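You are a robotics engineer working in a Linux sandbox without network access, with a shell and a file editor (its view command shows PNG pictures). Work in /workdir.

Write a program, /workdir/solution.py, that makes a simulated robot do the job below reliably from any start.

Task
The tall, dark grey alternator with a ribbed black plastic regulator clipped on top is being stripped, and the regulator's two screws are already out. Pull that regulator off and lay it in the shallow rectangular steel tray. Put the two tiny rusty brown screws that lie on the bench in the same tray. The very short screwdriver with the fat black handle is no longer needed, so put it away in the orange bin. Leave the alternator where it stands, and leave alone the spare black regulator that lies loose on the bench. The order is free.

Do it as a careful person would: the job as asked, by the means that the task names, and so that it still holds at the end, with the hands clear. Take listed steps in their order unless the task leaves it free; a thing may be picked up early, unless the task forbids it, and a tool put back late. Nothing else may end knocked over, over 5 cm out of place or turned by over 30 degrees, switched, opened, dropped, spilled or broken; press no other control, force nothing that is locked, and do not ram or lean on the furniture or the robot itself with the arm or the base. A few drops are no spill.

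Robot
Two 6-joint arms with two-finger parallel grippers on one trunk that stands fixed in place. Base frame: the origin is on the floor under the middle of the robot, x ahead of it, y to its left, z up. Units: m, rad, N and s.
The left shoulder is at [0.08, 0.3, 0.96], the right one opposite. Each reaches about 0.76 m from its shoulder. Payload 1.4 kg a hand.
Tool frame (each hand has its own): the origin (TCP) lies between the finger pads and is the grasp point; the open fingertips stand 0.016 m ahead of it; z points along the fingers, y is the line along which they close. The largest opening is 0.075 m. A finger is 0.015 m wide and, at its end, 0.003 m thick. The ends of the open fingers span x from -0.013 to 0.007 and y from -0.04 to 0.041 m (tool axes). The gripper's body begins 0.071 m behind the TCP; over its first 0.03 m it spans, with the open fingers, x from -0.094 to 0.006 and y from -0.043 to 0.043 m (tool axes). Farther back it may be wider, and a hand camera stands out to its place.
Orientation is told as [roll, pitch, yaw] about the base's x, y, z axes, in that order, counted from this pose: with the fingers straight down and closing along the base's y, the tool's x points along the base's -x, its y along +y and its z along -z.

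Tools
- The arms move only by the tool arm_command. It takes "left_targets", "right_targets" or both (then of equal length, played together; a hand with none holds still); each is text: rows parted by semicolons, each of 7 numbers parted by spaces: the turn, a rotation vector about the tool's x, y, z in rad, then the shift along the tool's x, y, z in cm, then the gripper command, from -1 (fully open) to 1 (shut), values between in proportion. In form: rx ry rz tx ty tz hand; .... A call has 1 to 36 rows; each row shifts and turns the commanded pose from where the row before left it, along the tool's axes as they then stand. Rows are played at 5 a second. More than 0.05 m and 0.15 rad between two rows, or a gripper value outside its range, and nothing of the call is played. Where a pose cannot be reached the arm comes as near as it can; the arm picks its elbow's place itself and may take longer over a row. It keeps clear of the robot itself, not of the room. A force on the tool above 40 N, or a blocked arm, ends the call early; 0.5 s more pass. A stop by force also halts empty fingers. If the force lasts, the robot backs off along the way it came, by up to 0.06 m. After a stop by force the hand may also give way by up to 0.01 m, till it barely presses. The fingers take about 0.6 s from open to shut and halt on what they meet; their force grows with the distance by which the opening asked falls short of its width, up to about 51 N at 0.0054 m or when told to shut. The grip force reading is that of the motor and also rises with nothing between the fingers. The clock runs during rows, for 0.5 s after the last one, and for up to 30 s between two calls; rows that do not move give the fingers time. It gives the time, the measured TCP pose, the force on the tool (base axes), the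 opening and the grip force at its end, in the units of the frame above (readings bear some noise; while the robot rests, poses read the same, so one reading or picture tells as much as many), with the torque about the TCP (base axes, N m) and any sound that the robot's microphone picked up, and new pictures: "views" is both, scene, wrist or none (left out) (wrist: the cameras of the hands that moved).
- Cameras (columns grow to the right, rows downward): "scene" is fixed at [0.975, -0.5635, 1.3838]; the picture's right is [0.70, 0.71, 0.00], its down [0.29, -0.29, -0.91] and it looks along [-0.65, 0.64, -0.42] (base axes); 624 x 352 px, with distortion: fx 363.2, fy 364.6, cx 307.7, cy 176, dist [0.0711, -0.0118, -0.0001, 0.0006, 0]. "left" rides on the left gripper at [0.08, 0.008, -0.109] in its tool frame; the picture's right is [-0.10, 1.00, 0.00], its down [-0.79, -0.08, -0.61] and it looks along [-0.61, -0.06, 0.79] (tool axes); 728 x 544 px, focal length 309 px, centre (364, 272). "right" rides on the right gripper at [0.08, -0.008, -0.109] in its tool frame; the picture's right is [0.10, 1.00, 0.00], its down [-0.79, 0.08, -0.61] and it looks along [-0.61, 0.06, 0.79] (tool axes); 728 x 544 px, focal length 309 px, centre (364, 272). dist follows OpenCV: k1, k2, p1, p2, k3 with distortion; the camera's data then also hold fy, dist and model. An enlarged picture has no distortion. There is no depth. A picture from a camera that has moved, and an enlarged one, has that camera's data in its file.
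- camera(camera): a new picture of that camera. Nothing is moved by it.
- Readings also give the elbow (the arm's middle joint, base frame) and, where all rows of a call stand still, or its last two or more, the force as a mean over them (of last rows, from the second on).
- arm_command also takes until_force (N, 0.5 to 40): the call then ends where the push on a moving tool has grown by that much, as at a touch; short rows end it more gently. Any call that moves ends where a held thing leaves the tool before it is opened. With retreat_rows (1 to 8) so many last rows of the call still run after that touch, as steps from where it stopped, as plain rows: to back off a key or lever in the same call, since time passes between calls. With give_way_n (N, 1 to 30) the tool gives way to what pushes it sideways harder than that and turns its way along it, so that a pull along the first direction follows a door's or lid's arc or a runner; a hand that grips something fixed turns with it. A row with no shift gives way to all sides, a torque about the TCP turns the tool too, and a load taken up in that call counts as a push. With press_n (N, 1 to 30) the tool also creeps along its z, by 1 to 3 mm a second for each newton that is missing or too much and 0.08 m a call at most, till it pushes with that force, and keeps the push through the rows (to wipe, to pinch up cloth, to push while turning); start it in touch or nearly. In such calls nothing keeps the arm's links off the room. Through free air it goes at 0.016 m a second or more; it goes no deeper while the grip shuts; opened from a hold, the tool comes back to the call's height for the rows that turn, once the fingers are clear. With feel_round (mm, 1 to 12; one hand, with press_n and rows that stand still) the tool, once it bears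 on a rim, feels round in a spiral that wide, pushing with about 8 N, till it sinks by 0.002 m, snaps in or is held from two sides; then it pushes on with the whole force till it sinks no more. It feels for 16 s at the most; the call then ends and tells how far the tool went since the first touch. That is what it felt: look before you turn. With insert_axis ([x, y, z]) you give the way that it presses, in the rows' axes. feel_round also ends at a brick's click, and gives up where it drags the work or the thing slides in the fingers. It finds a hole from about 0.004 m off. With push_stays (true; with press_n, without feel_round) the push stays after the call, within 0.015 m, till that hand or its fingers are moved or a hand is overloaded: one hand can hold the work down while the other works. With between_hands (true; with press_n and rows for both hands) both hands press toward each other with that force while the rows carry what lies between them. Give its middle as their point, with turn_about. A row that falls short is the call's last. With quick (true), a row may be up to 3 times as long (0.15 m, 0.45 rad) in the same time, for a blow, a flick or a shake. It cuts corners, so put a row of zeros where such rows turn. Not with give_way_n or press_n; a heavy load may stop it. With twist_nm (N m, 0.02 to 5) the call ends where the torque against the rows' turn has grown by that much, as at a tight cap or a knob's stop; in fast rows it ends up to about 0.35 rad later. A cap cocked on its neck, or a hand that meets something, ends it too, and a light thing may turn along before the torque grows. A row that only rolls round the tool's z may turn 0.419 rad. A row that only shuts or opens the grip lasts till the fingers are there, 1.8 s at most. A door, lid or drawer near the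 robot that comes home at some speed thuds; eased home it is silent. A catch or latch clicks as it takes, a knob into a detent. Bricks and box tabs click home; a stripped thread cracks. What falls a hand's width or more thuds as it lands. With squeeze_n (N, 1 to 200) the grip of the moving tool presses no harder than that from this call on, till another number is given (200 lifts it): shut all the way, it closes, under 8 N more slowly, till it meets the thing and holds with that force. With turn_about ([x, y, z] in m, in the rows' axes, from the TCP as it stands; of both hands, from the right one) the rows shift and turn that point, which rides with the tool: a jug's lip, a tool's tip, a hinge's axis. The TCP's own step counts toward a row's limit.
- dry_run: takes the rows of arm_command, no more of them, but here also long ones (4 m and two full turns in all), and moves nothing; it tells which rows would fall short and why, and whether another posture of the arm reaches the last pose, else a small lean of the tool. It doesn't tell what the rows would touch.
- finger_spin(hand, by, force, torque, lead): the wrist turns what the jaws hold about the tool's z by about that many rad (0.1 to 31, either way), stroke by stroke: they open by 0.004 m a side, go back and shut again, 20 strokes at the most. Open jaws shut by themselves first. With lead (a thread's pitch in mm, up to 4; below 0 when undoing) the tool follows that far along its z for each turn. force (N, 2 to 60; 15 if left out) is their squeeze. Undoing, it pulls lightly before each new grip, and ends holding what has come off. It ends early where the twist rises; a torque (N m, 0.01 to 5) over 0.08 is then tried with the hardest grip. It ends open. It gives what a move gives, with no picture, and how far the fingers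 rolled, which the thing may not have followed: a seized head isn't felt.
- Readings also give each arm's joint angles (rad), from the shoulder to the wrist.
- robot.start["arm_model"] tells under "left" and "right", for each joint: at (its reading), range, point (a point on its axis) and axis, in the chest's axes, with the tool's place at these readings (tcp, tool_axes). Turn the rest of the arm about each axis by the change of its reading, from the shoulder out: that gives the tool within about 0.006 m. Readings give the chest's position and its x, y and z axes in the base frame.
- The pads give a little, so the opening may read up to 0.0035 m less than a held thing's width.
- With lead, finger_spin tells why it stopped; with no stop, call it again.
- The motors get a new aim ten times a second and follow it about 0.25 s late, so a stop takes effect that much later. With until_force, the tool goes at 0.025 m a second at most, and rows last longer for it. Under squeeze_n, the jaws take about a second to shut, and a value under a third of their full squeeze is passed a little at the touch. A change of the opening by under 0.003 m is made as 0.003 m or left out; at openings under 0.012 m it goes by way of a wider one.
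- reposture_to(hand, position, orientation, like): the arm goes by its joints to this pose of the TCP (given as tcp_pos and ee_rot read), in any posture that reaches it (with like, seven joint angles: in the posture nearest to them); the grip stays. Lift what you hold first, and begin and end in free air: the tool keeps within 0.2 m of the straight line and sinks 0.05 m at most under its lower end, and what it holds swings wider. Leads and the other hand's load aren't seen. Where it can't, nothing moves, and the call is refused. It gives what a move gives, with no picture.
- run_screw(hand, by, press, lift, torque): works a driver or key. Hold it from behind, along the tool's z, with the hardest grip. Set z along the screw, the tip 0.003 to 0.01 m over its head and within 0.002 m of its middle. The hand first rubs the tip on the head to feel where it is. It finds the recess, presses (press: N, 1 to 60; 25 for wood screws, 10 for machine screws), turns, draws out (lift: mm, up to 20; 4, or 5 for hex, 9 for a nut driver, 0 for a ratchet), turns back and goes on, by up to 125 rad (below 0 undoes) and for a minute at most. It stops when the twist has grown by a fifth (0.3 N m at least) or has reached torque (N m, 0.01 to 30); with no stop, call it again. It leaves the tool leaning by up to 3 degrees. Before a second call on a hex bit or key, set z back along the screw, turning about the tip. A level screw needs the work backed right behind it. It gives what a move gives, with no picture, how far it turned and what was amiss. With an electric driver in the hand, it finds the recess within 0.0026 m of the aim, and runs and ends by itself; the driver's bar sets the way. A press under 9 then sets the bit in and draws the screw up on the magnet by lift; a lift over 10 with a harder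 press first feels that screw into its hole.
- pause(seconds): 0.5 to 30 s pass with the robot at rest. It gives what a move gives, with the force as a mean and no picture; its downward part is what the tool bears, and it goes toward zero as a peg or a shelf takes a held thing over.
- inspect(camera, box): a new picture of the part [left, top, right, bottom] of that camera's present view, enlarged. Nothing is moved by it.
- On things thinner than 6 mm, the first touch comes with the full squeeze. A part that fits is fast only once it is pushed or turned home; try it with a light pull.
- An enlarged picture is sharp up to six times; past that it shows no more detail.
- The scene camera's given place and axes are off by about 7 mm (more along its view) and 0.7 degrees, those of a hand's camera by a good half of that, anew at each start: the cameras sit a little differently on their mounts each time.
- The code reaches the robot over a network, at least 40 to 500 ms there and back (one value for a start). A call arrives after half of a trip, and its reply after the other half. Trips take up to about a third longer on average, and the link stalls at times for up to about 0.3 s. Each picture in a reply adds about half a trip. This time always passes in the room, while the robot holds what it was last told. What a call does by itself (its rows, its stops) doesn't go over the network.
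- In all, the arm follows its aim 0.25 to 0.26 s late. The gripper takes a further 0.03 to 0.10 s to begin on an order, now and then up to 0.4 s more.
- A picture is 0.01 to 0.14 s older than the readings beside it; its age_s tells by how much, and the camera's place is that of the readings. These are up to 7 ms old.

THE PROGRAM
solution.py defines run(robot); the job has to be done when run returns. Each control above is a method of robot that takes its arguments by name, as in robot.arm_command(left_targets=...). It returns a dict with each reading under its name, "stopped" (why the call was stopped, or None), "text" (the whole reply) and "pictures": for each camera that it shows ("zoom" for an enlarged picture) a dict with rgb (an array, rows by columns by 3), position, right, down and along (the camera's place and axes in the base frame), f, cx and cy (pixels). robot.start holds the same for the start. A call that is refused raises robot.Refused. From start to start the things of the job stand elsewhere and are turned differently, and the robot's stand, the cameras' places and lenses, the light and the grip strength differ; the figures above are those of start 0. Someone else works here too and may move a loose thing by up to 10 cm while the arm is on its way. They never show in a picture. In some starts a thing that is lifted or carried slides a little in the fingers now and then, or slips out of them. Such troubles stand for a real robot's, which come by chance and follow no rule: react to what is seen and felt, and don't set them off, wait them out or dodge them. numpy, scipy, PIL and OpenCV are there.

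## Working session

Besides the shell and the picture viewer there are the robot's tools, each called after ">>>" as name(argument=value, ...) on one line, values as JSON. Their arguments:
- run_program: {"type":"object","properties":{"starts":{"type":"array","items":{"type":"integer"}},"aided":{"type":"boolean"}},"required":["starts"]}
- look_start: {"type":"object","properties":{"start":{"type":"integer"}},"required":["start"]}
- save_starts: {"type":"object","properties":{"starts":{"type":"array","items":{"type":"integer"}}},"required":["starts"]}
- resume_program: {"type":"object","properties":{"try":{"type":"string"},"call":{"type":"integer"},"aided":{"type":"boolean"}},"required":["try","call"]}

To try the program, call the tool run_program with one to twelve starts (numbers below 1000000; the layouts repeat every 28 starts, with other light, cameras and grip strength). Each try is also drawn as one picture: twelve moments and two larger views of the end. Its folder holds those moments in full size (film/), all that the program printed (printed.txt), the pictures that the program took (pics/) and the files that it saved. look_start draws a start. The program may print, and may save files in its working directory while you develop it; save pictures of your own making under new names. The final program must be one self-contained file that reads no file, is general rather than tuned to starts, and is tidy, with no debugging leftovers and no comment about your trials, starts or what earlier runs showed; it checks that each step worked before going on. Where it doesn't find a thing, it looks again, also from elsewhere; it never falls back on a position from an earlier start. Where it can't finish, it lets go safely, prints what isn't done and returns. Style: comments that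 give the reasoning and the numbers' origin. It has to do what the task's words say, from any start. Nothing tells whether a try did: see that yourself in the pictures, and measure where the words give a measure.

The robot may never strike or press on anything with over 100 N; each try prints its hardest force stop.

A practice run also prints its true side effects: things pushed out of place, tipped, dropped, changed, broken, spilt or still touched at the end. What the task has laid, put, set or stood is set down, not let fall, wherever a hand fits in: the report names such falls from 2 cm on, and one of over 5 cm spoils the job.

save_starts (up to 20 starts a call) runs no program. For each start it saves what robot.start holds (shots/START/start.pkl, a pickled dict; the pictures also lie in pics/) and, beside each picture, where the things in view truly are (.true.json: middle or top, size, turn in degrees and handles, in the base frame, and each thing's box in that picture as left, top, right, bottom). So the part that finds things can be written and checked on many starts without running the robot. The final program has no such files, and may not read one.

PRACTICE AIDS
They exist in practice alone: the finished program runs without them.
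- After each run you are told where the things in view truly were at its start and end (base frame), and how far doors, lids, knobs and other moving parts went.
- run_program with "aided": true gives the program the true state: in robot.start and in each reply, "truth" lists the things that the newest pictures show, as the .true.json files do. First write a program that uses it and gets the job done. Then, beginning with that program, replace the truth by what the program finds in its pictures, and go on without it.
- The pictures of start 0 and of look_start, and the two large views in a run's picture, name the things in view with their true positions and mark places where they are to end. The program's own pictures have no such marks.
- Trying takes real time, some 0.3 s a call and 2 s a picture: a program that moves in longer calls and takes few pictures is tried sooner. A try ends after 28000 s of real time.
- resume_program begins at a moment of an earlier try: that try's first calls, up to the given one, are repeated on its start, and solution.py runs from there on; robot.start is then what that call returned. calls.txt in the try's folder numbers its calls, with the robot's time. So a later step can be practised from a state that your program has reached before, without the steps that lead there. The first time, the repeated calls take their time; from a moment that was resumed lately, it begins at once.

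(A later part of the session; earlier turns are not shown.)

```bash
cd /workdir && ls && wc -l src/*.py && cat build.sh && cat dev.py && ls runs | tail -12
```

```text
ba.py
ba0.pkl
ba1.pkl
ba2.py
ba3.py
build.sh
dev.py
dry.py
e1.py
e2.py
ed.py
exp_drop.py
exp_probe.py
exp_res.py
exp_slip.py
exp_state.py
explore_lib.py
fing.py
fing2.py
fitsag.py
holds.py
kin.py
lg.sh
lg2.sh
load.py
m1.py
m2.py
m3.py
m4.py
m5.py
m6.py
m7.py
m8.py
mont.py
mt.py
old
pics
plan.txt
reach.py
res.txt
runs
shots
solution.py
src
start0
sv.py
t1.py
t10.py
t11.py
t12.py
t13.py
t14.py
t15.py
t16.py
t17.py
t18.py
t19.py
t2.py
t20.py
t21.py
t22.py
t23.py
t24.py
t25.py
t26.py
t27.py
t28.py
t29.py
t3.py
t30.py
t31.py
t32.py
t33.py
t34.py
t35.py
t36.py
t37.py
t38.py
t39.py
t4.py
t40.py
t41.py
t42.py
t43.py
t44.py
t45.py
t46.py
t47.py
t48.py
t49.py
t5.py
t50.py
t6.py
t7.py
t8.py
t9.py
tab.py
tcal.py
tj.py
v
  167 src/a_geometry.py
   90 src/b_views.py
  196 src/c_hand.py
   98 src/d_calibration.py
   24 src/e_survey.py
   66 src/f_charts.py
  460 src/g_things.py
  242 src/h_room.py
  496 src/i_job.py
 1839 total
#!/bin/sh
# dev build: src + dev helpers + extra files
cat src/*.py dev.py "$@" > solution.py
import pickle
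np.set_printoptions(linewidth=170,suppress=True,precision=1)
LOGF=[]
def log(*a):
    if not LOGF: LOGF.append(open('log.txt','w'))
    print(*a,file=LOGF[0],flush=True)
def pack(v): return dict(rgb=v.rgb,axes=v.axes,place=v.place,f=v.focal,cx=v.centre[0]+.5,cy=v.centre[1]+.5,clear=v.clear.astype(np.uint8))
def unpack(d):
    v=View(d,d['axes'],d['place']);v.clear=d['clear'].astype(np.float32);return v
def _dev():
    n=[0]
    def wrap_(name):
        f=getattr(Hand,name)
        def g(self,*a,**k):
            v=f(self,*a,**k);n[0]+=1
            pickle.dump(pack(v),open('%s%02d.pkl'%(name,n[0]),'wb'));log('   %s%02d'%(name,n[0]),self.side);return v
        setattr(Hand,name,g)
    wrap_('look');wrap_('zoom')
    ri=Room.__init__
    def init(self,P,views):
        ri(self,P,views);pickle.dump(dict(points=P,bench=self.bench,survey=[pack(v) for v in views],balanced=1),open('data.pkl','wb'))
    Room.__init__=init
if __name__!='__main__': _dev()

# state dumps for the resume harness: state_CALL.pkl
def _things():
    d={n:o for n,o in globals().items() if isinstance(o,Thing)};d.update(S0=SCREWS[0],S1=SCREWS[1]);return d
class _Robot:
    def __init__(s,r): s.r=r;s.n=0;s.start=r.start;s.Refused=r.Refused
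    def __getattr__(s,k):
        def f(**a):
            s.n+=1;return getattr(s.r,k)(**a)
        return f
def dump_state(job,tag):
    class P(pickle.Pickler):
        def persistent_id(s,o):
            if isinstance(o,type) and o.__module__==__name__ and o.__name__ in globals(): return ('g',o.__name__)
            if isinstance(o,Thing): return ('t',next(n for n,t in _things().items() if t is o))
            if isinstance(o,View): return ('v',next((i for i,v in enumerate(job.room.first_views) if v is o),0))
            if isinstance(o,_Robot): return ('r',0)
    n=job.hands[0].robot.n;P(open('state%03d.pkl'%n,'wb')).dump(job);log('STATE',n,tag)
def load_state(folder,n,robot=None):
    vs=[unpack(x) for x in pickle.load(open(folder+'/data.pkl','rb'))['survey']]
    class U(pickle.Unpickler):
        def persistent_load(s,p): return {'g':globals(),'t':_things(),'v':vs,'r':[robot]}[p[0]][p[1]]
    job=U(open(folder+'/state%03d.pkl'%n,'rb')).load();job.room.views=job.room.first_views
    job.room.__dict__.setdefault('snags',[])
    if 'first_poses' not in job.room.__dict__:
        job.room.first_poses={};job.room.first_poses={SCREWDRIVER:max(((SCREWDRIVER.match(showing(vs,p),p[None],3*MM,job.room)[0],p) for p in SCREWDRIVER.find(vs,WHOLE_BENCH,job.room,.7)),key=lambda e:e[0])[1]}
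    for h in job.hands:
        if h.load is not None and not hasattr(h.load,'width'): h.load.width=h.reading.opening
        if h.load is not None and not hasattr(h.load,'body'): h.load.body=h.load.points[:len(h.load.part.body)]
    return job
def _dev2():
    global run
    r0,adv,pk=run,Job.advance,Job.pick
    run=lambda robot:r0(_Robot(robot))
    def advance(job,part): dump_state(job,'advance '+part.name);return adv(job,part)
    def pick(job,hand,part,form): pk(job,hand,part,form);dump_state(job,'picked %s %s'%(part.name,hand.side))
    Job.advance,Job.pick=advance,pick
if __name__!='__main__': _dev2()
050_start24
051_start24
052_start24
053_start24
054_start24
055_start24
056_start113
056_start114
056_start115
056_start116
056_start117
056_start118
```

```bash
cd /workdir && cat lg.sh lg2.sh; ./lg.sh 056_start116 170 | head -120
```

```text
#!/bin/sh
# brief log: lg.sh RUN_startS
grep -e '==' -e TROUBLE -e STOPPED -e grip -e DROP -e 'find screw' -e 'find regul' -e 'find fallen' runs/$1/log.txt | cut -c1-${2:-100}
#!/bin/sh
# medium log: lg2.sh RUN [n]
cat runs/$1*/log.txt | grep -v -e creep -e look -e zoom -e route -e step -e 'find orange' -e 'find steel' -e STATE -e TEXT | awk '/stance/{p=$0;if(/None/)n++;next} /grip|sideways|TROUBLE/{if(p)print p;p=""} {print}' | cut -c1-${3:-125} | head -${2:-50}
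  find regulator on the alternator 14 0.26 [ 485  -16 1020] [12  0  0] | 0.07 [ 539  368 1026] [20  0  0] | 0.06 [ 749  262 1022] [166   0   0]
  find screwdriver 14 0.63 [528 188 894] [0 0 0] | 0.28 [530 351 894] [133   0   0] | 0.10 [632  82 894] [-75   0   0]
  find screw 14 0.87 [ 402 -117  886] [0 0 0] | 0.84 [ 400 -184  886] [0 0 0] | 0.79 [ 404 -117  882] [0 0 0]
  find screw 14 0.84 [ 400 -184  886] [0 0 0] | 0.75 [ 402 -185  882] [0 0 0] | 0.41 [ 488 -443  882] [0 0 0]
== screw
  find screw 3 1.31 [ 402 -117  886] [0 0 0] | 1.25 [ 403 -116  882] [0 0 0] | 0.15 [533 -44 886] [0 0 0]
  find screw 1 1.42 [ 409 -116  882] [0 0 0] | 1.40 [ 405 -117  886] [0 0 0] | 0.18 [466 -97 882] [0 0 0]
  grip 8.7 [-1.1  1.6  7.5]
== screw
  find screw 3 1.13 [ 461 -189  886] [0 0 0] | 1.01 [ 463 -188  882] [0 0 0] | 0.20 [ 566 -122  886] [0 0 0]
== screw
  find screw 3 1.30 [ 400 -183  886] [0 0 0] | 1.22 [ 402 -182  882] [0 0 0] | 0.20 [513 -43 882] [0 0 0]
  find screw 1 1.39 [ 407 -181  882] [0 0 0] | 1.37 [ 403 -183  886] [0 0 0] | 0.45 [ 480 -233  886] [0 0 0]
  grip 8.6 [2.9 3.4 8.8]
== screw
  find screw 3 1.14 [ 462 -155  886] [0 0 0] | 0.99 [ 464 -154  882] [0 0 0] | 0.42 [ 620 -236  882] [0 0 0]
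== screwdriver
  find screwdriver 3 0.93 [528 189 894] [0 0 0] | 0.93 [528 189 894] [1 0 0] | 0.09 [514 278 894] [-115    0    0]
  find fallen screwdriver 3 0.65 [530 188 891] [ 0 -2  0] | 0.18 [628 102 890] [-124   -4    0] | -0.07 [513 282 886] [ 28 -28   0]
  find screwdriver 1 0.97 [526 190 894] [2 0 0] | 0.97 [526 190 894] [2 0 0] | 0.96 [526 190 894] [2 0 0]
  grip 25.8 [-4.   1.3  0.2]
== screwdriver
  find screwdriver 3 0.92 [416 -93 894] [2 0 0] | 0.92 [416 -93 894] [3 0 0] | 0.12 [ 420 -208  894] [90  0  0]
  find fallen screwdriver 3 0.63 [415 -93 896] [  4 -10   0] | 0.02 [ 487 -230  889] [ 6 12  0] | -0.12 [ 507 -217  962] [-148  -74    0]
  find screwdriver 1 0.61 [417 -92 894] [7 0 0] | 0.61 [417 -92 894] [7 0 0] | 0.25 [462 -73 894] [44  0  0]
  grip 25.6 [1.3 0.1 1.9]
== screwdriver
  find screwdriver 3 0.99 [ 476 -302  894] [-1  0  0] | 0.99 [ 477 -303  894] [0 0 0] | 0.24 [ 387 -278  894] [-88   0   0]
  find fallen screwdriver 3 0.71 [ 474 -301  900] [-2 -8  0] | 0.70 [ 475 -302  899] [-2 -6  0] | 0.68 [ 475 -302  898] [ 0 -2  0]
== screw
  find screw 3 1.16 [ 462 -190  886] [0 0 0] | 1.05 [ 463 -189  882] [0 0 0] | 0.34 [ 578 -121  882] [0 0 0]
== screw
  find screw 3 1.16 [ 462 -155  886] [0 0 0] | 1.01 [ 464 -154  882] [0 0 0] | 0.40 [ 622 -236  882] [0 0 0]
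== regulator
  find regulator on the alternator 3 0.47 [ 483  -16 1021] [13  0  0] | 0.45 [ 485  -14 1019] [13  0  0] | 0.09 [ 486  -41 1021] [42  0  0]
  find regulator on the alternator 1 0.64 [ 486  -17 1021] [12  0  0] | 0.61 [ 485  -17 1021] [13  0  0] | 0.10 [ 495  -36 1019] [86  0  0]
  grip 40.7 [5.1 4.5 2. ]
== regulator
  find regulator 3 0.63 [ 507 -176  898] [-1  0  0] | 0.63 [ 507 -176  898] [-1  0  0] | 0.12 [ 529 -161  895] [11  0  0]
== screw
  find screw 3 1.14 [ 462 -190  886] [0 0 0] | 1.02 [ 463 -190  882] [0 0 0] | 0.24 [ 580 -123  886] [0 0 0]
== screw
  find screw 3 1.14 [ 462 -155  886] [0 0 0] | 0.98 [ 464 -154  882] [0 0 0] | 0.15 [ 621 -229  882] [0 0 0]
== screwdriver
  find screwdriver 3 1.05 [ 477 -302  894] [-1  0  0] | 1.05 [ 477 -302  894] [0 0 0] | 0.38 [ 511 -182  894] [-5  0  0]
  find fallen screwdriver 3 0.71 [ 476 -302  896] [-2 -6  0] | 0.71 [ 476 -302  896] [-2 -6  0] | 0.25 [ 497 -191  910] [-56  52   0]
== regulator
  find regulator 3 0.61 [ 506 -176  899] [-1  0  0] | 0.61 [ 506 -176  899] [-1  0  0] | 0.11 [ 632 -183  890] [42  0  0]
```

```bash
cd /workdir && cat src/a_geometry.py src/b_views.py src/c_hand.py
```

```text
import functools
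import heapq
import itertools

import cv2
import numpy as np
from scipy.optimize import least_squares
from scipy.sparse import coo_matrix
from scipy.sparse.csgraph import connected_components
from scipy.spatial.transform import Rotation

MM = 0.001
DEG = np.pi / 180
UP = np.array([0.0, 0.0, 1.0])
FINGERS_DOWN = np.diag([-1.0, 1.0, -1.0])  # the tool's axes at roll = pitch = yaw = 0


class Trouble(Exception):
    """A step did not work; the text says what was seen or felt."""


# ---------------------------------------------------------------- geometry

def turn(vector):
    return cv2.Rodrigues(np.asarray(vector, float))[0]


def turn_vector(matrix):
    return Rotation.from_matrix(matrix).as_rotvec()


def nearest_rotation(columns):
    return Rotation.from_matrix(np.array(columns, float).T).as_matrix()


def unit(vectors):
    return vectors / (np.linalg.norm(vectors, axis=-1, keepdims=True) + 1e-12)


def distance(a, b):
    return float(np.linalg.norm(np.subtract(a, b)))


def wrap(angle, period=2 * np.pi):
    return (angle + period / 2) % period - period / 2


def posed(point, yaw=0.0, pitch=0.0, roll=0.0):
    """A pose: a thing is pitched nose up, rolled about the level line ahead, and then yawed."""
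    return np.array([*point[:3], yaw, pitch, roll], float)


def tool_axes(stance):
    """A stance is the pose of the fingertips' middle. Its angles are called heading, lean and
    tilt: the fingers lean from straight down toward the heading, and close across it."""
    return turn([0, 0, stance[3]]) @ turn([stance[5], 0, 0]) @ turn([0, -stance[4], 0]) @ FINGERS_DOWN


def raised(stance, height):
    return stance + posed(height * UP)


def shifted(stance, ahead, left, up):
    return stance + posed(turn([0, 0, stance[3]]) @ (ahead, left, up))


def backed_off(stance, way):
    return stance - posed(way * tool_axes(stance)[:, 2])


def placed(points, poses):
    """Points (n, 3) of a thing at each pose of (..., 6): gives (..., n, 3)."""
    poses = np.asarray(poses, float)[..., None, :]
    xyz = list(np.asarray(points, float).reshape(-1, 3).T)
    for angle, i, j in ((poses[..., 4], 0, 2), (poses[..., 5], 1, 2), (poses[..., 3], 0, 1)):
        if angle.any():
            c, s = np.cos(angle), np.sin(angle)
            xyz[i], xyz[j] = c * xyz[i] - s * xyz[j], s * xyz[i] + c * xyz[j]
    return np.stack(np.broadcast_arrays(*xyz), -1) + poses[..., :3]


def turned(points, poses):
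    return placed(points, np.multiply(poses, (0, 0, 0, 1, 1, 1)))


def in_frame(points, pose):
    """The reverse of placed, for one level pose."""
    return (np.asarray(points) - pose[:3]) @ turn([0, 0, pose[3]])


def moved_along(pose, before, now):
    """The pose or stance that is to a thing's new pose what this one was to its old pose."""
    point = now[:3] + turn([0, 0, now[3]]) @ in_frame(pose[:3], before)
    return posed(point, pose[3] + now[3] - before[3], *pose[4:])


def grid(*axes):
    return np.array(list(itertools.product(*axes)), float)


def wedge(first, last):
    """Corners of a block between two level rectangles, each (x from, to, y from, to, z)."""
    return np.array([grid(end[:2], end[2:4], end[4:]) for end in (first, last)]).reshape(8, 3)


def filled(corners, spacing):
    """Points all over a wedge's faces."""
    block = corners.reshape(2, 2, 2, 3)
    lengths = [np.linalg.norm(np.diff(block, axis=i), axis=-1).max() for i in range(3)]
    shares = grid(*[np.linspace(0, 1, 2 + int(length / spacing)) for length in lengths])
    u, v, w = (np.c_[1 - s, s] for s in shares[(shares % 1 == 0).any(1)].T)
    return np.einsum("ni,nj,nk,ijkc->nc", u, v, w, block)


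def climb(score, start, steps, rounds=4):
    """Pattern search for the top of score, which rates many candidates at once."""
    best = np.array(start, float)
    moves = np.unique(grid(*[(-s, 0, s) for s in steps]), axis=0)
    moves = moves[np.count_nonzero(moves, axis=1) <= 2]
    for _ in range(rounds):
        for _ in range(6):
            rating = score(best + moves)
            move = moves[rating.argmax()]
            best = best + move
            if not move.any():
                break
        moves = moves / 2
    return best, float(rating.max())


class Kinematics:
    """An arm's joint chain as robot.start describes it."""

    def __init__(self, model, chest):
        self.joints = [i for i, (low, high) in enumerate(model["range"]) if high > low]
        self.home = np.array(model["at"])[self.joints]
        self.limits = np.array(model["range"])[self.joints]
        self.points = np.array(model["point"])[self.joints] + chest
        self.axes = unit(np.array(model["axis"])[self.joints])
        self.tcp = np.array(model["tcp"]) + chest
        self.tool = nearest_rotation(model["tool_axes"])
        self.shoulder = self.points[0]

    def forward(self, angles):
        """The TCP, the tool's axes, and a point and the axis of each joint."""
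        axes, shift, pivots, spins = np.eye(3), np.zeros(3), [], []
        for point, axis, change in zip(self.points, self.axes, angles - self.home):
            pivots.append(axes @ point + shift)
            spins.append(axes @ axis)
            axes = axes @ turn(axis * change)
            shift = pivots[-1] - axes @ point
        return axes @ self.tcp + shift, axes @ self.tool, np.array(pivots), np.array(spins)

    def inverse(self, position, axes, angles, zeros=0):
        """Joint angles for a pose by damped Newton steps, or None if it is out of reach."""
        lever = 0.2  # about the hand's length: weighs radians against metres
        for _ in range(30):
            tcp, tool, pivots, spins = self.forward(angles)
            miss = np.r_[position - tcp, lever * turn_vector(axes @ tool.T)]
            if np.linalg.norm(miss) < 0.1 * MM:
                return angles
            jacobian = np.c_[np.cross(spins, tcp - pivots), lever * spins].T
            step = jacobian.T @ np.linalg.solve(jacobian @ jacobian.T + 2e-5 * np.eye(6), miss)
            step *= min(1, 0.4 / np.abs(step).max())
            angles = np.clip(angles + step - zeros, *(self.limits + [0.03, -0.03]).T) + zeros
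        return None


# ---------------------------------------------------------------- pictures

def edge_field(grey, blur):
    """Edge direction as a doubled-angle vector of length 0..1, so light-to-dark and dark-to-light
    count alike and clutter averages to zero. On the logarithm, black parts show their edges too."""
    smooth = cv2.GaussianBlur(np.log(grey + 25), (0, 0), blur)
    gx, gy = (cv2.Sobel(smooth, cv2.CV_32F, *d) * blur / 8 for d in ((1, 0), (0, 1)))
    size = np.hypot(gx, gy) + 1e-6
    weight = 1 / (size * (size + 0.06))  # half weight at a step of about 15 %
    return np.dstack([(gx * gx - gy * gy) * weight, 2 * gx * gy * weight])


def lightness(colours):
    """On the logarithm. The bin's shaded inside is not pale, but it is orange, which counts too."""
    red, green, blue = np.moveaxis(colours, -1, 0)
    return np.log(colours.mean(-1) + 1.5 * np.clip(red - blue, 0, 3 * np.abs(green - blue)) + 25)


def sample(image, pixels):
    flat = pixels.reshape(-1, 1, 2).astype(np.float32)
    parts = [cv2.remap(image, flat[i:i + 30000], None, cv2.INTER_LINEAR)  # remap's size limit
             for i in range(0, len(flat), 30000)]
    return np.concatenate(parts).reshape(pixels.shape[:-1] + image.shape[2:])


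class View:
    """A hand camera's picture and where it was taken from."""

    def __init__(self, picture, axes, place, balance=1.0):
        self.rgb = np.clip(picture["rgb"][..., :3] * balance + 0.5, 0, 255).astype(np.uint8)
        self.grey = self.rgb.mean(2, dtype=np.float32)
        self.axes, self.place, self.focal = axes, place, picture["f"]
        self.centre = np.array([picture["cx"], picture["cy"]]) - 0.5  # pixel i spans i..i+1
        self.clear = np.ones(self.grey.shape, np.float32)
        self.fields = {}

    def covered(self, points, margin):
        """1 where a convex block in front of the camera shows; margin: 1 widens, 0 narrows it."""
        outline = cv2.convexHull(np.clip(self.pixels(points), -9999, 9999).astype(np.int32))
        mask = cv2.fillConvexPoly(np.zeros_like(self.clear), outline, 1)
        return cv2.polylines(mask, [outline], True, margin, 9)

    def light(self):
        return lightness(self.rgb.astype(np.float32))

    def pixels(self, points):
        local = np.tensordot(points - self.place, self.axes, 1)
        return local[..., :2] / np.maximum(local[..., 2:], 0.01) * self.focal + self.centre

    def rays(self, pixels):
        flat = (np.asarray(pixels, float) - self.centre) / self.focal
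        return unit(np.concatenate([flat, np.ones_like(flat[..., :1])], -1) @ self.axes.T)

    def sees(self, points):
        return sample(self.clear, self.pixels(points))

    def field(self, blur):
        if blur not in self.fields:
            self.fields[blur] = edge_field(self.grey, blur) * self.clear[..., None]
        return self.fields[blur]

    def edge_match(self, points, tangents, blur):
        """For each model point: 1 on a strong edge that runs its way, -1 on one across it."""
        pixels = self.pixels(points)
        du, dv = np.moveaxis(unit(self.pixels(points + 0.1 * MM * tangents) - pixels), -1, 0)
        field = sample(self.field(blur), pixels)
        return field[..., 0] * (dv * dv - du * du) - field[..., 1] * 2 * du * dv


class Outline:
    """Edges of a model as evenly spaced points with their directions."""

    def __init__(self, lines, spacing):
        points, tangents = [], []
        for line in map(np.array, lines):
            for a, b in zip(line[:-1], line[1:]):
                count = max(1, round(distance(a, b) / spacing))
                points += [a + (b - a) * (i + 0.5) / count for i in range(count)]
                tangents += [unit(b - a)] * count
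        self.points, self.tangents = np.array(points), np.array(tangents)

    def match(self, views, poses, blur):
        """Mean edge match of the model at each pose, over the points that the views see."""
        points, tangents = placed(self.points, poses), turned(self.tangents, poses)
        total = sum(v.edge_match(points, tangents, blur).sum(-1) for v in views)
        seen = sum(v.sees(points).sum(-1) for v in views)
        return total / np.maximum(seen, 0.7 * len(self.points))


# ---------------------------------------------------------------- hands

# What the motors cannot read, as hand pictures showed it: the links sag by so many rad per metre
# of the hand's lever, and trail the motors by a little play.
SAG = np.array([0, 0.029, 0.004, 0.047, 0.013, 0.021])
PLAY = np.array([0.14, 0.04, 0.02, 0, 0.09, 0.04]) * DEG
WIDEST = 0.075
# The fingertips' middle, and the edges of an open finger that its camera sees (tool axes).
TIP = np.array([0.002, 0, 0.016])
CAMERA = np.array([0.08, 0, -0.109]) - TIP
FINGER_EDGES = [
    [(7, 38.2, 14.7), (7, 39.3, 14.7), (7, 41.4, 5), (7, 43.4, -8), (7, 47.5, -20),
     (7, 54.1, -35), (7, 60.2, -50)],
    [(-3, 37.5, 16), (-8, 36.9, 8), (-12.9, 36.5, 0), (-20.4, 36.3, -12), (-28.4, 36.4, -25)]]


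def gripper_blocks(opening):
    """In tool axes: the fingers, which thicken ever faster, and the body behind them, as the task
    and the pictures give them."""
    half = opening / 2 / MM
    sections = [(back, 7, half, half + thick, z)
                for back, thick, z in ((-3, 3, 16), (-33, 11, -20), (-63, 27, -56))]
    fingers = [wedge(*pair) * [1, side, 1] for pair in zip(sections, sections[1:]) for side in (1, -1)]
    wide = max(43, half + 29)
    body = wedge((-80, 7, -wide, wide, -56), (-94, 7, -wide, wide, -71))
    case = wedge((-94, 7, -wide, wide, -71), (-94, 7, -wide, wide, -105))
    return [part * MM for part in (*fingers, body, case)]


def gripper_points(opening):
    """The whole hand from its fingertips, with the wrist and the camera on its stalk."""
    blocks = gripper_blocks(opening) + [
        wedge((-80, 15, -45, 45, -105), (-60, 30, -45, 45, -200)) * MM,
        wedge((7, 92, -22, 22, -98), (7, 102, -22, 22, -135)) * MM]
    return np.concatenate([filled(part, 0.007 if part[:, 2].max() > -0.05 else 0.015)
                           for part in blocks]) - TIP


class Reading:
    """One arm's readings at one moment."""

    def __init__(self, reply, side, chain, before=None):
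        self.position = np.array(reply[side + "_tcp_pos"], float)
        self.axes = Rotation.from_euler("xyz", reply[side + "_ee_rot"]).as_matrix() @ FINGERS_DOWN
        self.opening = reply[side + "_opening"]
        self.force = np.array(reply[side + "_ft_force"], float)
        # The pose reads steadier than the joints do, so the angles are refined from it.
        told = np.array(reply[side + "_joint angles"], float)[chain.joints]
        refined = chain.inverse(self.position, self.axes, told)
        self.angles = told if refined is None else refined
        self.slack = np.zeros(6) if before is None else np.clip(
            before.slack - (self.angles - before.angles), -PLAY, PLAY)


class Hand:
    """An arm with its gripper and camera. Poses are true ones, as far as it is calibrated."""

    def __init__(self, robot, side):
        self.robot, self.side = robot, side
        self.chain = Kinematics(robot.start["arm_model"][side], robot.start["chest position"])
        self.errors = np.zeros(12)  # joint zeros, the arm's foot, the camera's turn on its mount
        self.mount_shift = np.zeros(3)
        self.balance = np.ones(3)  # takes the camera's colour cast out
        self.reading = Reading(robot.start, side, self.chain)
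        self.aim = self.reading.position, self.reading.axes
        self.grip = 1 - 2 * min(self.reading.opening / WIDEST, 1)
        self.home = self.load = None

    def bend(self, angles):
        tcp, _, pivots, spins = self.chain.forward(angles)
        weight_at = (tcp + 2 * pivots[4]) / 3
        return self.errors[:6] + SAG * (np.cross(weight_at - pivots, -UP) * spins).sum(1)

    def true_pose(self, reading):
        read = self.chain.forward(reading.angles)
        true = self.chain.forward(reading.angles + self.bend(reading.angles) + reading.slack)
        return (reading.position + true[0] - read[0] + self.errors[6:9],
                true[1] @ read[1].T @ reading.axes)

    @property
    def stance(self):
        position, axes = self.true_pose(self.reading)
        heading, tilt, nod = Rotation.from_matrix(axes @ FINGERS_DOWN).as_euler("ZXY")
        return posed(position + axes @ TIP, heading, -nod, tilt)

    def camera_pose(self, picture, reading):
        """The mount's turn is taken about the fingertips, since the camera sees where they are."""
        position, axes = self.true_pose(reading)
        given_axes, given_place = self.given_mount(picture, reading)
        twist = turn(self.errors[9:])
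        place = TIP + twist @ (given_place + self.mount_shift - TIP)
        return axes @ twist @ given_axes, position + axes @ place

    @staticmethod
    def given_mount(picture, reading):
        axes = nearest_rotation([picture["right"], picture["down"], picture["along"]])
        return reading.axes.T @ axes, reading.axes.T @ (picture["position"] - reading.position)

    def view(self, picture, reading):
        view = View(picture, *self.camera_pose(picture, reading), self.balance)
        position, axes = self.true_pose(reading)
        for corners in gripper_blocks(reading.opening):
            view.clear *= 1 - view.covered(position + corners @ axes.T, 1)
        return view

    def find_fingers(self, shots):
        """Shift the camera on its mount till the open fingers' model lies on their edges, which
        are the only ones to stay put from picture to picture."""
        lines = [np.array(line) * MM * [1, side, 1] for line in FINGER_EDGES for side in (1, -1)]
        fingers = Outline(lines, 1.5 * MM)
        views = [View(picture, *self.given_mount(picture, reading)) for picture, reading in shots]
        span = np.arange(-12, 12.1, 1.5) * MM  # three times the stated error of the mount
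        trials = grid(span, span, span, [0], [0], [0])
        best = trials[fingers.match(views[:3], trials, 2).argmax()]
        best, rating = climb(lambda p: fingers.match(views, p, 1), best, posed([0.8 * MM] * 3))
        self.mount_shift = -best[:3]
        return rating

    def motor_pose(self, stance):
        """The pose as the motors would read it with the hand truly in this stance, if in reach."""
        axes = tool_axes(stance)
        angles = self.chain.inverse(stance[:3] - axes @ TIP - self.errors[6:9], axes,
                                    self.reading.angles, self.errors[:6])
        return None if angles is None else self.chain.forward(angles - self.bend(angles))[:2]

    def reaches(self, stance):
        """With room to spare, as the arm gives up a little before it is fully stretched."""
        outward = unit(backed_off(stance, 0.2)[:3] - self.chain.shoulder)
        return self.motor_pose(stance + posed(0.015 * outward)) is not None

    def send(self, position, axes, speed, rest=0, **options):
        """Play straight rows from the commanded pose to this one; returns the reply."""
        (start, now), rows = self.aim, []
        spin = turn_vector(now.T @ axes)
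        count = int(np.ceil(max(distance(position, start) / (0.2 * speed),
                                np.linalg.norm(spin) / 0.1, 1)))
        count = min(count, 36 - rest)
        for _ in range(count):
            rows.append([*spin / count, *100 * now.T @ (position - start) / count, self.grip])
            now = now @ turn(spin / count)
        rows += [[0] * 6 + [self.grip]] * rest
        text = "; ".join(" ".join(f"{value:.5f}" for value in row) for row in rows)
        reply = self.robot.arm_command(**{self.side + "_targets": text, "views": "none", **options})
        self.reading = Reading(reply, self.side, self.chain, self.reading)
        log("STOPPED", reply["stopped"], reply["clock"]) if reply["stopped"] else None
        log("TEXT", [l for l in reply["text"].split("\n") if "reach" in l or "commanded" in l]) if "reach" in reply["text"] or "commanded" in reply["text"] else None
        # Rows go on from the commanded pose, so it is tracked as the reply tells it.
        if "on the row's line" in reply["text"]:
            along = unit(position - start)
            position = start + (self.reading.position - start) @ along * along
        elif reply["stopped"] or "out of reach" in reply["text"]:
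            position, axes = self.reading.position, self.reading.axes
        self.aim = position, axes
        return reply

    def move(self, stance, speed=0.12, **options):
        target = self.motor_pose(stance)
        if target is None:
            raise Trouble(f"the {self.side} arm does not reach {np.round(stance[:3], 3)}")
        return self.send(*target, speed, **options)

    def creep(self, stance, tolerance=MM):
        """Friction leaves the arm up to 5 mm off: command it further by what is missing. The arm
        is as stiff as 1 N a mm, so with the command 9 mm ahead at most, it meets things gently."""
        still = 0
        for _ in range(7 + int(distance(stance[:3], self.stance[:3]) / 0.005)):
            before = self.stance[:3]
            miss = stance[:3] - before
            log('   creep', miss * 1e3, (self.aim[0] - self.reading.position) * 1e3, self.reading.force)
            if np.abs(miss).max() < tolerance or still == 2:
                break
            stride = miss * min(0.9, 0.007 / np.linalg.norm(miss))
            lead = np.clip(self.aim[0] + stride - self.reading.position, -0.009, 0.009)
            self.send(self.reading.position + lead, self.aim[1], 0.025)
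            still = still + 1 if distance(before, self.stance[:3]) < 0.3 * MM else 0
        return stance[:3] - self.stance[:3]

    def set_opening(self, opening, sink=0, **options):
        self.grip = 1 - 2 * opening / WIDEST
        self.send(self.aim[0] - sink * UP, self.aim[1], 0.03, rest=3, **options)

    def look(self):
        picture = self.robot.camera(camera=self.side)["pictures"][self.side]
        return self.view(picture, self.reading)

    def zoom(self, view, point, radius):
        """An enlarged picture of what lies round a point that the last view shows."""
        middle = view.pixels(np.asarray(point, float))
        size = np.array(view.grey.shape[::-1])
        half = np.clip(view.focal * radius / distance(point, view.place), 50, 250) * size / size[1]
        middle = np.clip(middle, half, size - half)
        box = [int(edge) for edge in np.r_[middle - half, middle + half]]
        picture = self.robot.inspect(camera=self.side, box=box)["pictures"]["zoom"]
        return self.view(picture, self.reading)
```

```bash
cd /workdir && cat src/d_calibration.py src/e_survey.py src/f_charts.py
```

```text
# ---------------------------------------------------------------- calibration

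def features(view):
    """Camera rays to a picture's distinctive spots, and how each spot looks."""
    mask = cv2.erode(view.clear.astype(np.uint8), np.ones((15, 15), np.uint8))
    sift = cv2.SIFT_create(2500, contrastThreshold=0.02)
    keys, looks = sift.detectAndCompute(view.grey.astype(np.uint8), mask)
    pixels = np.array([key.pt for key in keys]) - 0.25  # SIFT's doubled picture shifts them
    return view.rays(pixels) @ view.axes, np.sqrt(looks / looks.sum(1, keepdims=True))


def shared_spots(first, second, focal):
    """Index pairs of the spots that look alike in two pictures and fit one camera motion."""
    likeness = first[1] @ second[1].T
    rows = np.arange(len(likeness))
    two = np.argpartition(-likeness, 1, axis=1)[:, :2]
    gaps = np.sqrt(np.maximum(2 - 2 * likeness[rows[:, None], two], 0))
    sure = (gaps[:, 0] < 0.75 * gaps[:, 1]) & (likeness.argmax(0)[two[:, 0]] == rows)
    pairs = np.c_[rows, two[:, 0]][sure]
    if len(pairs) >= 20:
        a, b = first[0][pairs[:, 0]], second[0][pairs[:, 1]]
        _, fits = cv2.findEssentialMat(a[:, :2] / a[:, 2:], b[:, :2] / b[:, 2:], np.eye(3),
                                       cv2.RANSAC, 0.999, 1 / focal)
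        if fits is not None and fits.sum() >= 16:
            return pairs[fits.ravel() > 0]
    return pairs[:0]


def sightings(views):
    """Every sighting of a spot that several pictures show: picture, camera ray, spot's number."""
    spots = [features(view) for view in views]
    counts = [len(rays) for rays, _ in spots]
    first = np.r_[0, np.cumsum(counts)]
    links = np.concatenate([shared_spots(spots[i], spots[j], views[i].focal) + first[[i, j]]
                            for i, j in itertools.combinations(range(len(views)), 2)
                            if distance(views[i].place, views[j].place) < 0.35])
    graph = coo_matrix((np.ones(len(links)), links.T), shape=(first[-1],) * 2)
    spot = connected_components(graph, directed=False)[1]
    return np.repeat(np.arange(len(views)), counts), np.concatenate([s[0] for s in spots]), spot


def meeting_points(places, rays, spot):
    """For each spot, the point nearest to all its rays."""
    across = np.eye(3) - rays[:, :, None] * rays[:, None, :]
    terms = np.concatenate([across, across @ places[:, :, None]], 2).reshape(-1, 12)
    sums = np.stack([np.bincount(spot, term) for term in terms.T], 1).reshape(-1, 3, 4)
    return np.linalg.solve(sums[..., :3] + 1e-9 * np.eye(3), sums[..., 3:])[..., 0]


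def on_bench(points, band):
    """The bench is the height at which most stains and other spots within reach lie."""
    near = (np.linalg.norm(points[:, :2], axis=1) < 0.85) & (np.abs(points[:, 2] - 0.8) < 0.25)
    heights = points[near, 2]
    crowd = (np.abs(heights[:, None] - heights) < band).sum(1)
    return near & (np.abs(points[:, 2] - heights[crowd.argmax()]) < 1.5 * band)


def calibrate(hands, shots):
    """Find both arms' errors from pictures of the bench, and return the spots that lie on it.

    The readings are degrees off, but in a way that a few constants explain. These are chosen so
    that all rays to a spot meet. shots: (hand, picture, reading)."""
    views = [hand.view(picture, reading) for hand, picture, reading in shots]
    all_shot, all_rays, all_spot = sightings(views)
    # The errors' usual sizes; the wrist's pitch carries most of the stated 2 to 6 degrees.
    usual = np.tile(np.r_[np.array([1, 1, 1, 4, 1, 1]) * DEG, [0.015] * 3, [0.3 * DEG] * 3], 2)

    def reconstruct(errors, chosen):
        for hand, part in zip(hands, np.split(errors * usual, 2)):
            hand.errors = part
        axes, places = map(np.array, zip(*[h.camera_pose(p, r) for h, p, r in shots]))
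        shot, spot = all_shot[chosen], np.unique(all_spot[chosen], return_inverse=True)[1]
        rays = (axes[shot] @ all_rays[chosen][:, :, None])[..., 0]
        points = meeting_points(places[shot], rays, spot)
        return points, (unit(points[spot] - places[shot]) - rays) * views[0].focal, rays, spot

    def residuals(errors, chosen, tolerance):
        misfit = reconstruct(errors, chosen)[1].ravel() / tolerance
        # Pictures cannot tell where both arms stand as a whole; on the whole the TCPs read true.
        drift = np.mean([hand.true_pose(r)[0] - r.position for hand, _, r in shots], 0)
        return np.r_[np.sign(misfit) * np.sqrt(np.log1p(misfit ** 2)), 5 * errors, drift / MM]

    errors, several = np.zeros(24), np.flatnonzero(np.bincount(all_spot)[all_spot] > 1)
    for tolerance in (8, 2, 0.7, 0.7):  # pixels; wrong matches count ever less
        points, misses, rays, spot = reconstruct(errors, several)
        mean_ray = np.stack([np.bincount(spot, r) / np.bincount(spot) for r in rays.T], 1)
        wide = np.linalg.norm(mean_ray, axis=1) < np.cos(3.5 * DEG)  # else its depth is vague
        wrong = np.bincount(spot, np.linalg.norm(misses, axis=1) > 4 * tolerance) > 0
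        good = wide & ~wrong
        if good.sum() < 150:
            raise Trouble("the hand cameras' pictures have too little in common to calibrate on")
        chosen = several[good[spot]]
        errors = least_squares(residuals, errors, args=(chosen, tolerance), max_nfev=6).x
    points, misses, _, _ = reconstruct(errors, chosen)
    log('calibrated', len(points), '%.2f' % np.median(np.linalg.norm(misses, axis=1)))
    return points[on_bench(points, MM)]


# ---------------------------------------------------------------- survey

# Poses of the right hand as its motors read them (x, y, height over the shoulder, heading, lean)
# from which its camera covers the bench within reach; the left one's are mirrored. They differ in
# every joint, which the calibration needs, and stay above the alternator's top.
SURVEY = [(0.35, -0.30, 0.11, 0, 22), (0.44, -0.22, 0.11, -10, 32), (0.35, -0.17, 0.10, 15, 18),
          (0.46, -0.10, 0.11, 20, 36), (0.35, -0.08, 0.10, 50, 22), (0.41, -0.02, 0.11, 20, 36),
          (0.30, 0.00, 0.10, 30, 24)]


def survey(hand):
    """Pictures from all survey poses; the hand ends where it began them."""
    mirror = 1 if hand.side == "right" else -1
    shots = []
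    for x, y, rise, heading, lean in SURVEY + SURVEY[:1]:
        tips = np.array([x, y * mirror, hand.chain.points[1, 2] + rise])
        axes = tool_axes(posed(tips, heading * mirror * DEG, lean * DEG))
        last = len(shots) == len(SURVEY)
        reply = hand.send(tips - axes @ TIP, axes, 0.12, rest=1, views="none" if last else "wrist")
        if not last:
            shots.append((reply["pictures"][hand.side], hand.reading))
    return shots



# ---------------------------------------------------------------- charts

class Chart:
    """A level rectangle of the room as a picture: rows go along x, columns along y."""

    def __init__(self, low, high, step):
        self.step = step
        self.xy = np.stack(np.meshgrid(np.arange(low[0], high[0], step),
                                       np.arange(low[1], high[1], step), indexing="ij"), -1)

    def level(self, z):
        return np.dstack([self.xy, np.full(self.xy.shape[:2], z)])

    def colours(self, views, z):
        """What each view shows of this level, and where it shows it: what lies at this very height
        comes out at the same place in all of them."""
        points, colours, seen = self.level(z), [], []
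        for view in views:
            offsets = points - view.place
            near = (offsets @ view.axes[:, 2] > 0.03) & (np.linalg.norm(offsets, axis=-1) < 0.46)
            blur = max(0.3, 0.4 * self.step * view.focal / 0.25)  # against aliasing
            colours.append(sample(cv2.GaussianBlur(view.rgb, (0, 0), blur), view.pixels(points)))
            seen.append((view.sees(points) > 0.5) & near)
        return np.array(colours, np.float32), np.array(seen)

    def lightest(self, views, room, height):
        """A place is empty if some view sees through it to something light. Of many views the
        second lightest is taken, as one may have something light in its way."""
        colours, seen = self.colours(views, room.bench + height)
        seen &= [~room.walled_off(view.place, self.level(room.bench + height)) for view in views]
        light = np.sort(lightness(colours) * seen, axis=0)[::-1]
        light = np.where(seen.sum(0) > 3, light[1 % len(views)], light[0])
        return np.where(seen.any(0), light, lightness(np.full(3, 100)))  # unseen: neither

    def edges(self, views, z):
        """The views' mean edge field at this level; edges at other heights wash out."""
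        colours, seen = self.colours(views, z)
        seen = np.array([cv2.erode(s.astype(np.float32), np.ones((5, 5))) for s in seen])[..., None]
        fields = np.array([edge_field(colour.mean(2), 0.7) for colour in colours])
        return cv2.GaussianBlur((fields * seen).sum(0) / (seen.sum(0) + 0.5), (0, 0), 0.7)

    def correlate(self, image, points, weights):
        """The weighted sum of the image over a pattern of points, laid at every place."""
        cells = np.round(points[:, :2] / self.step).astype(int)
        reach = np.abs(cells).max()
        kernel = np.zeros((2 * reach + 1,) * 2, np.float32)
        np.add.at(kernel, tuple(cells.T + reach), weights)
        return cv2.filter2D(np.ascontiguousarray(image, np.float32), -1, kernel,
                            borderType=cv2.BORDER_CONSTANT)

    def peaks(self, rating, count, apart):
        """Row and column of the highest places that are the best within this distance."""
        window = np.ones((2 * round(apart / self.step) + 1,) * 2)
        cells = np.argwhere((rating == cv2.dilate(rating, window)) & (rating > 0))
        return cells[np.argsort(-rating[tuple(cells.T)])[:count]]

    def best_poses(self, rate, poses, count):
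        """The best few of these poses, shifted to any place; rate(pose) rates all its shifts."""
        rating, best = np.zeros(self.xy.shape[:2]), np.zeros(self.xy.shape[:2], int)
        for index, pose in enumerate(poses):
            new = rate(pose)
            best[new > rating] = index
            rating = np.maximum(rating, new)
        return [np.r_[self.xy[i, j], poses[best[i, j]][2:]] for i, j in self.peaks(rating, count, 0.01)]
```

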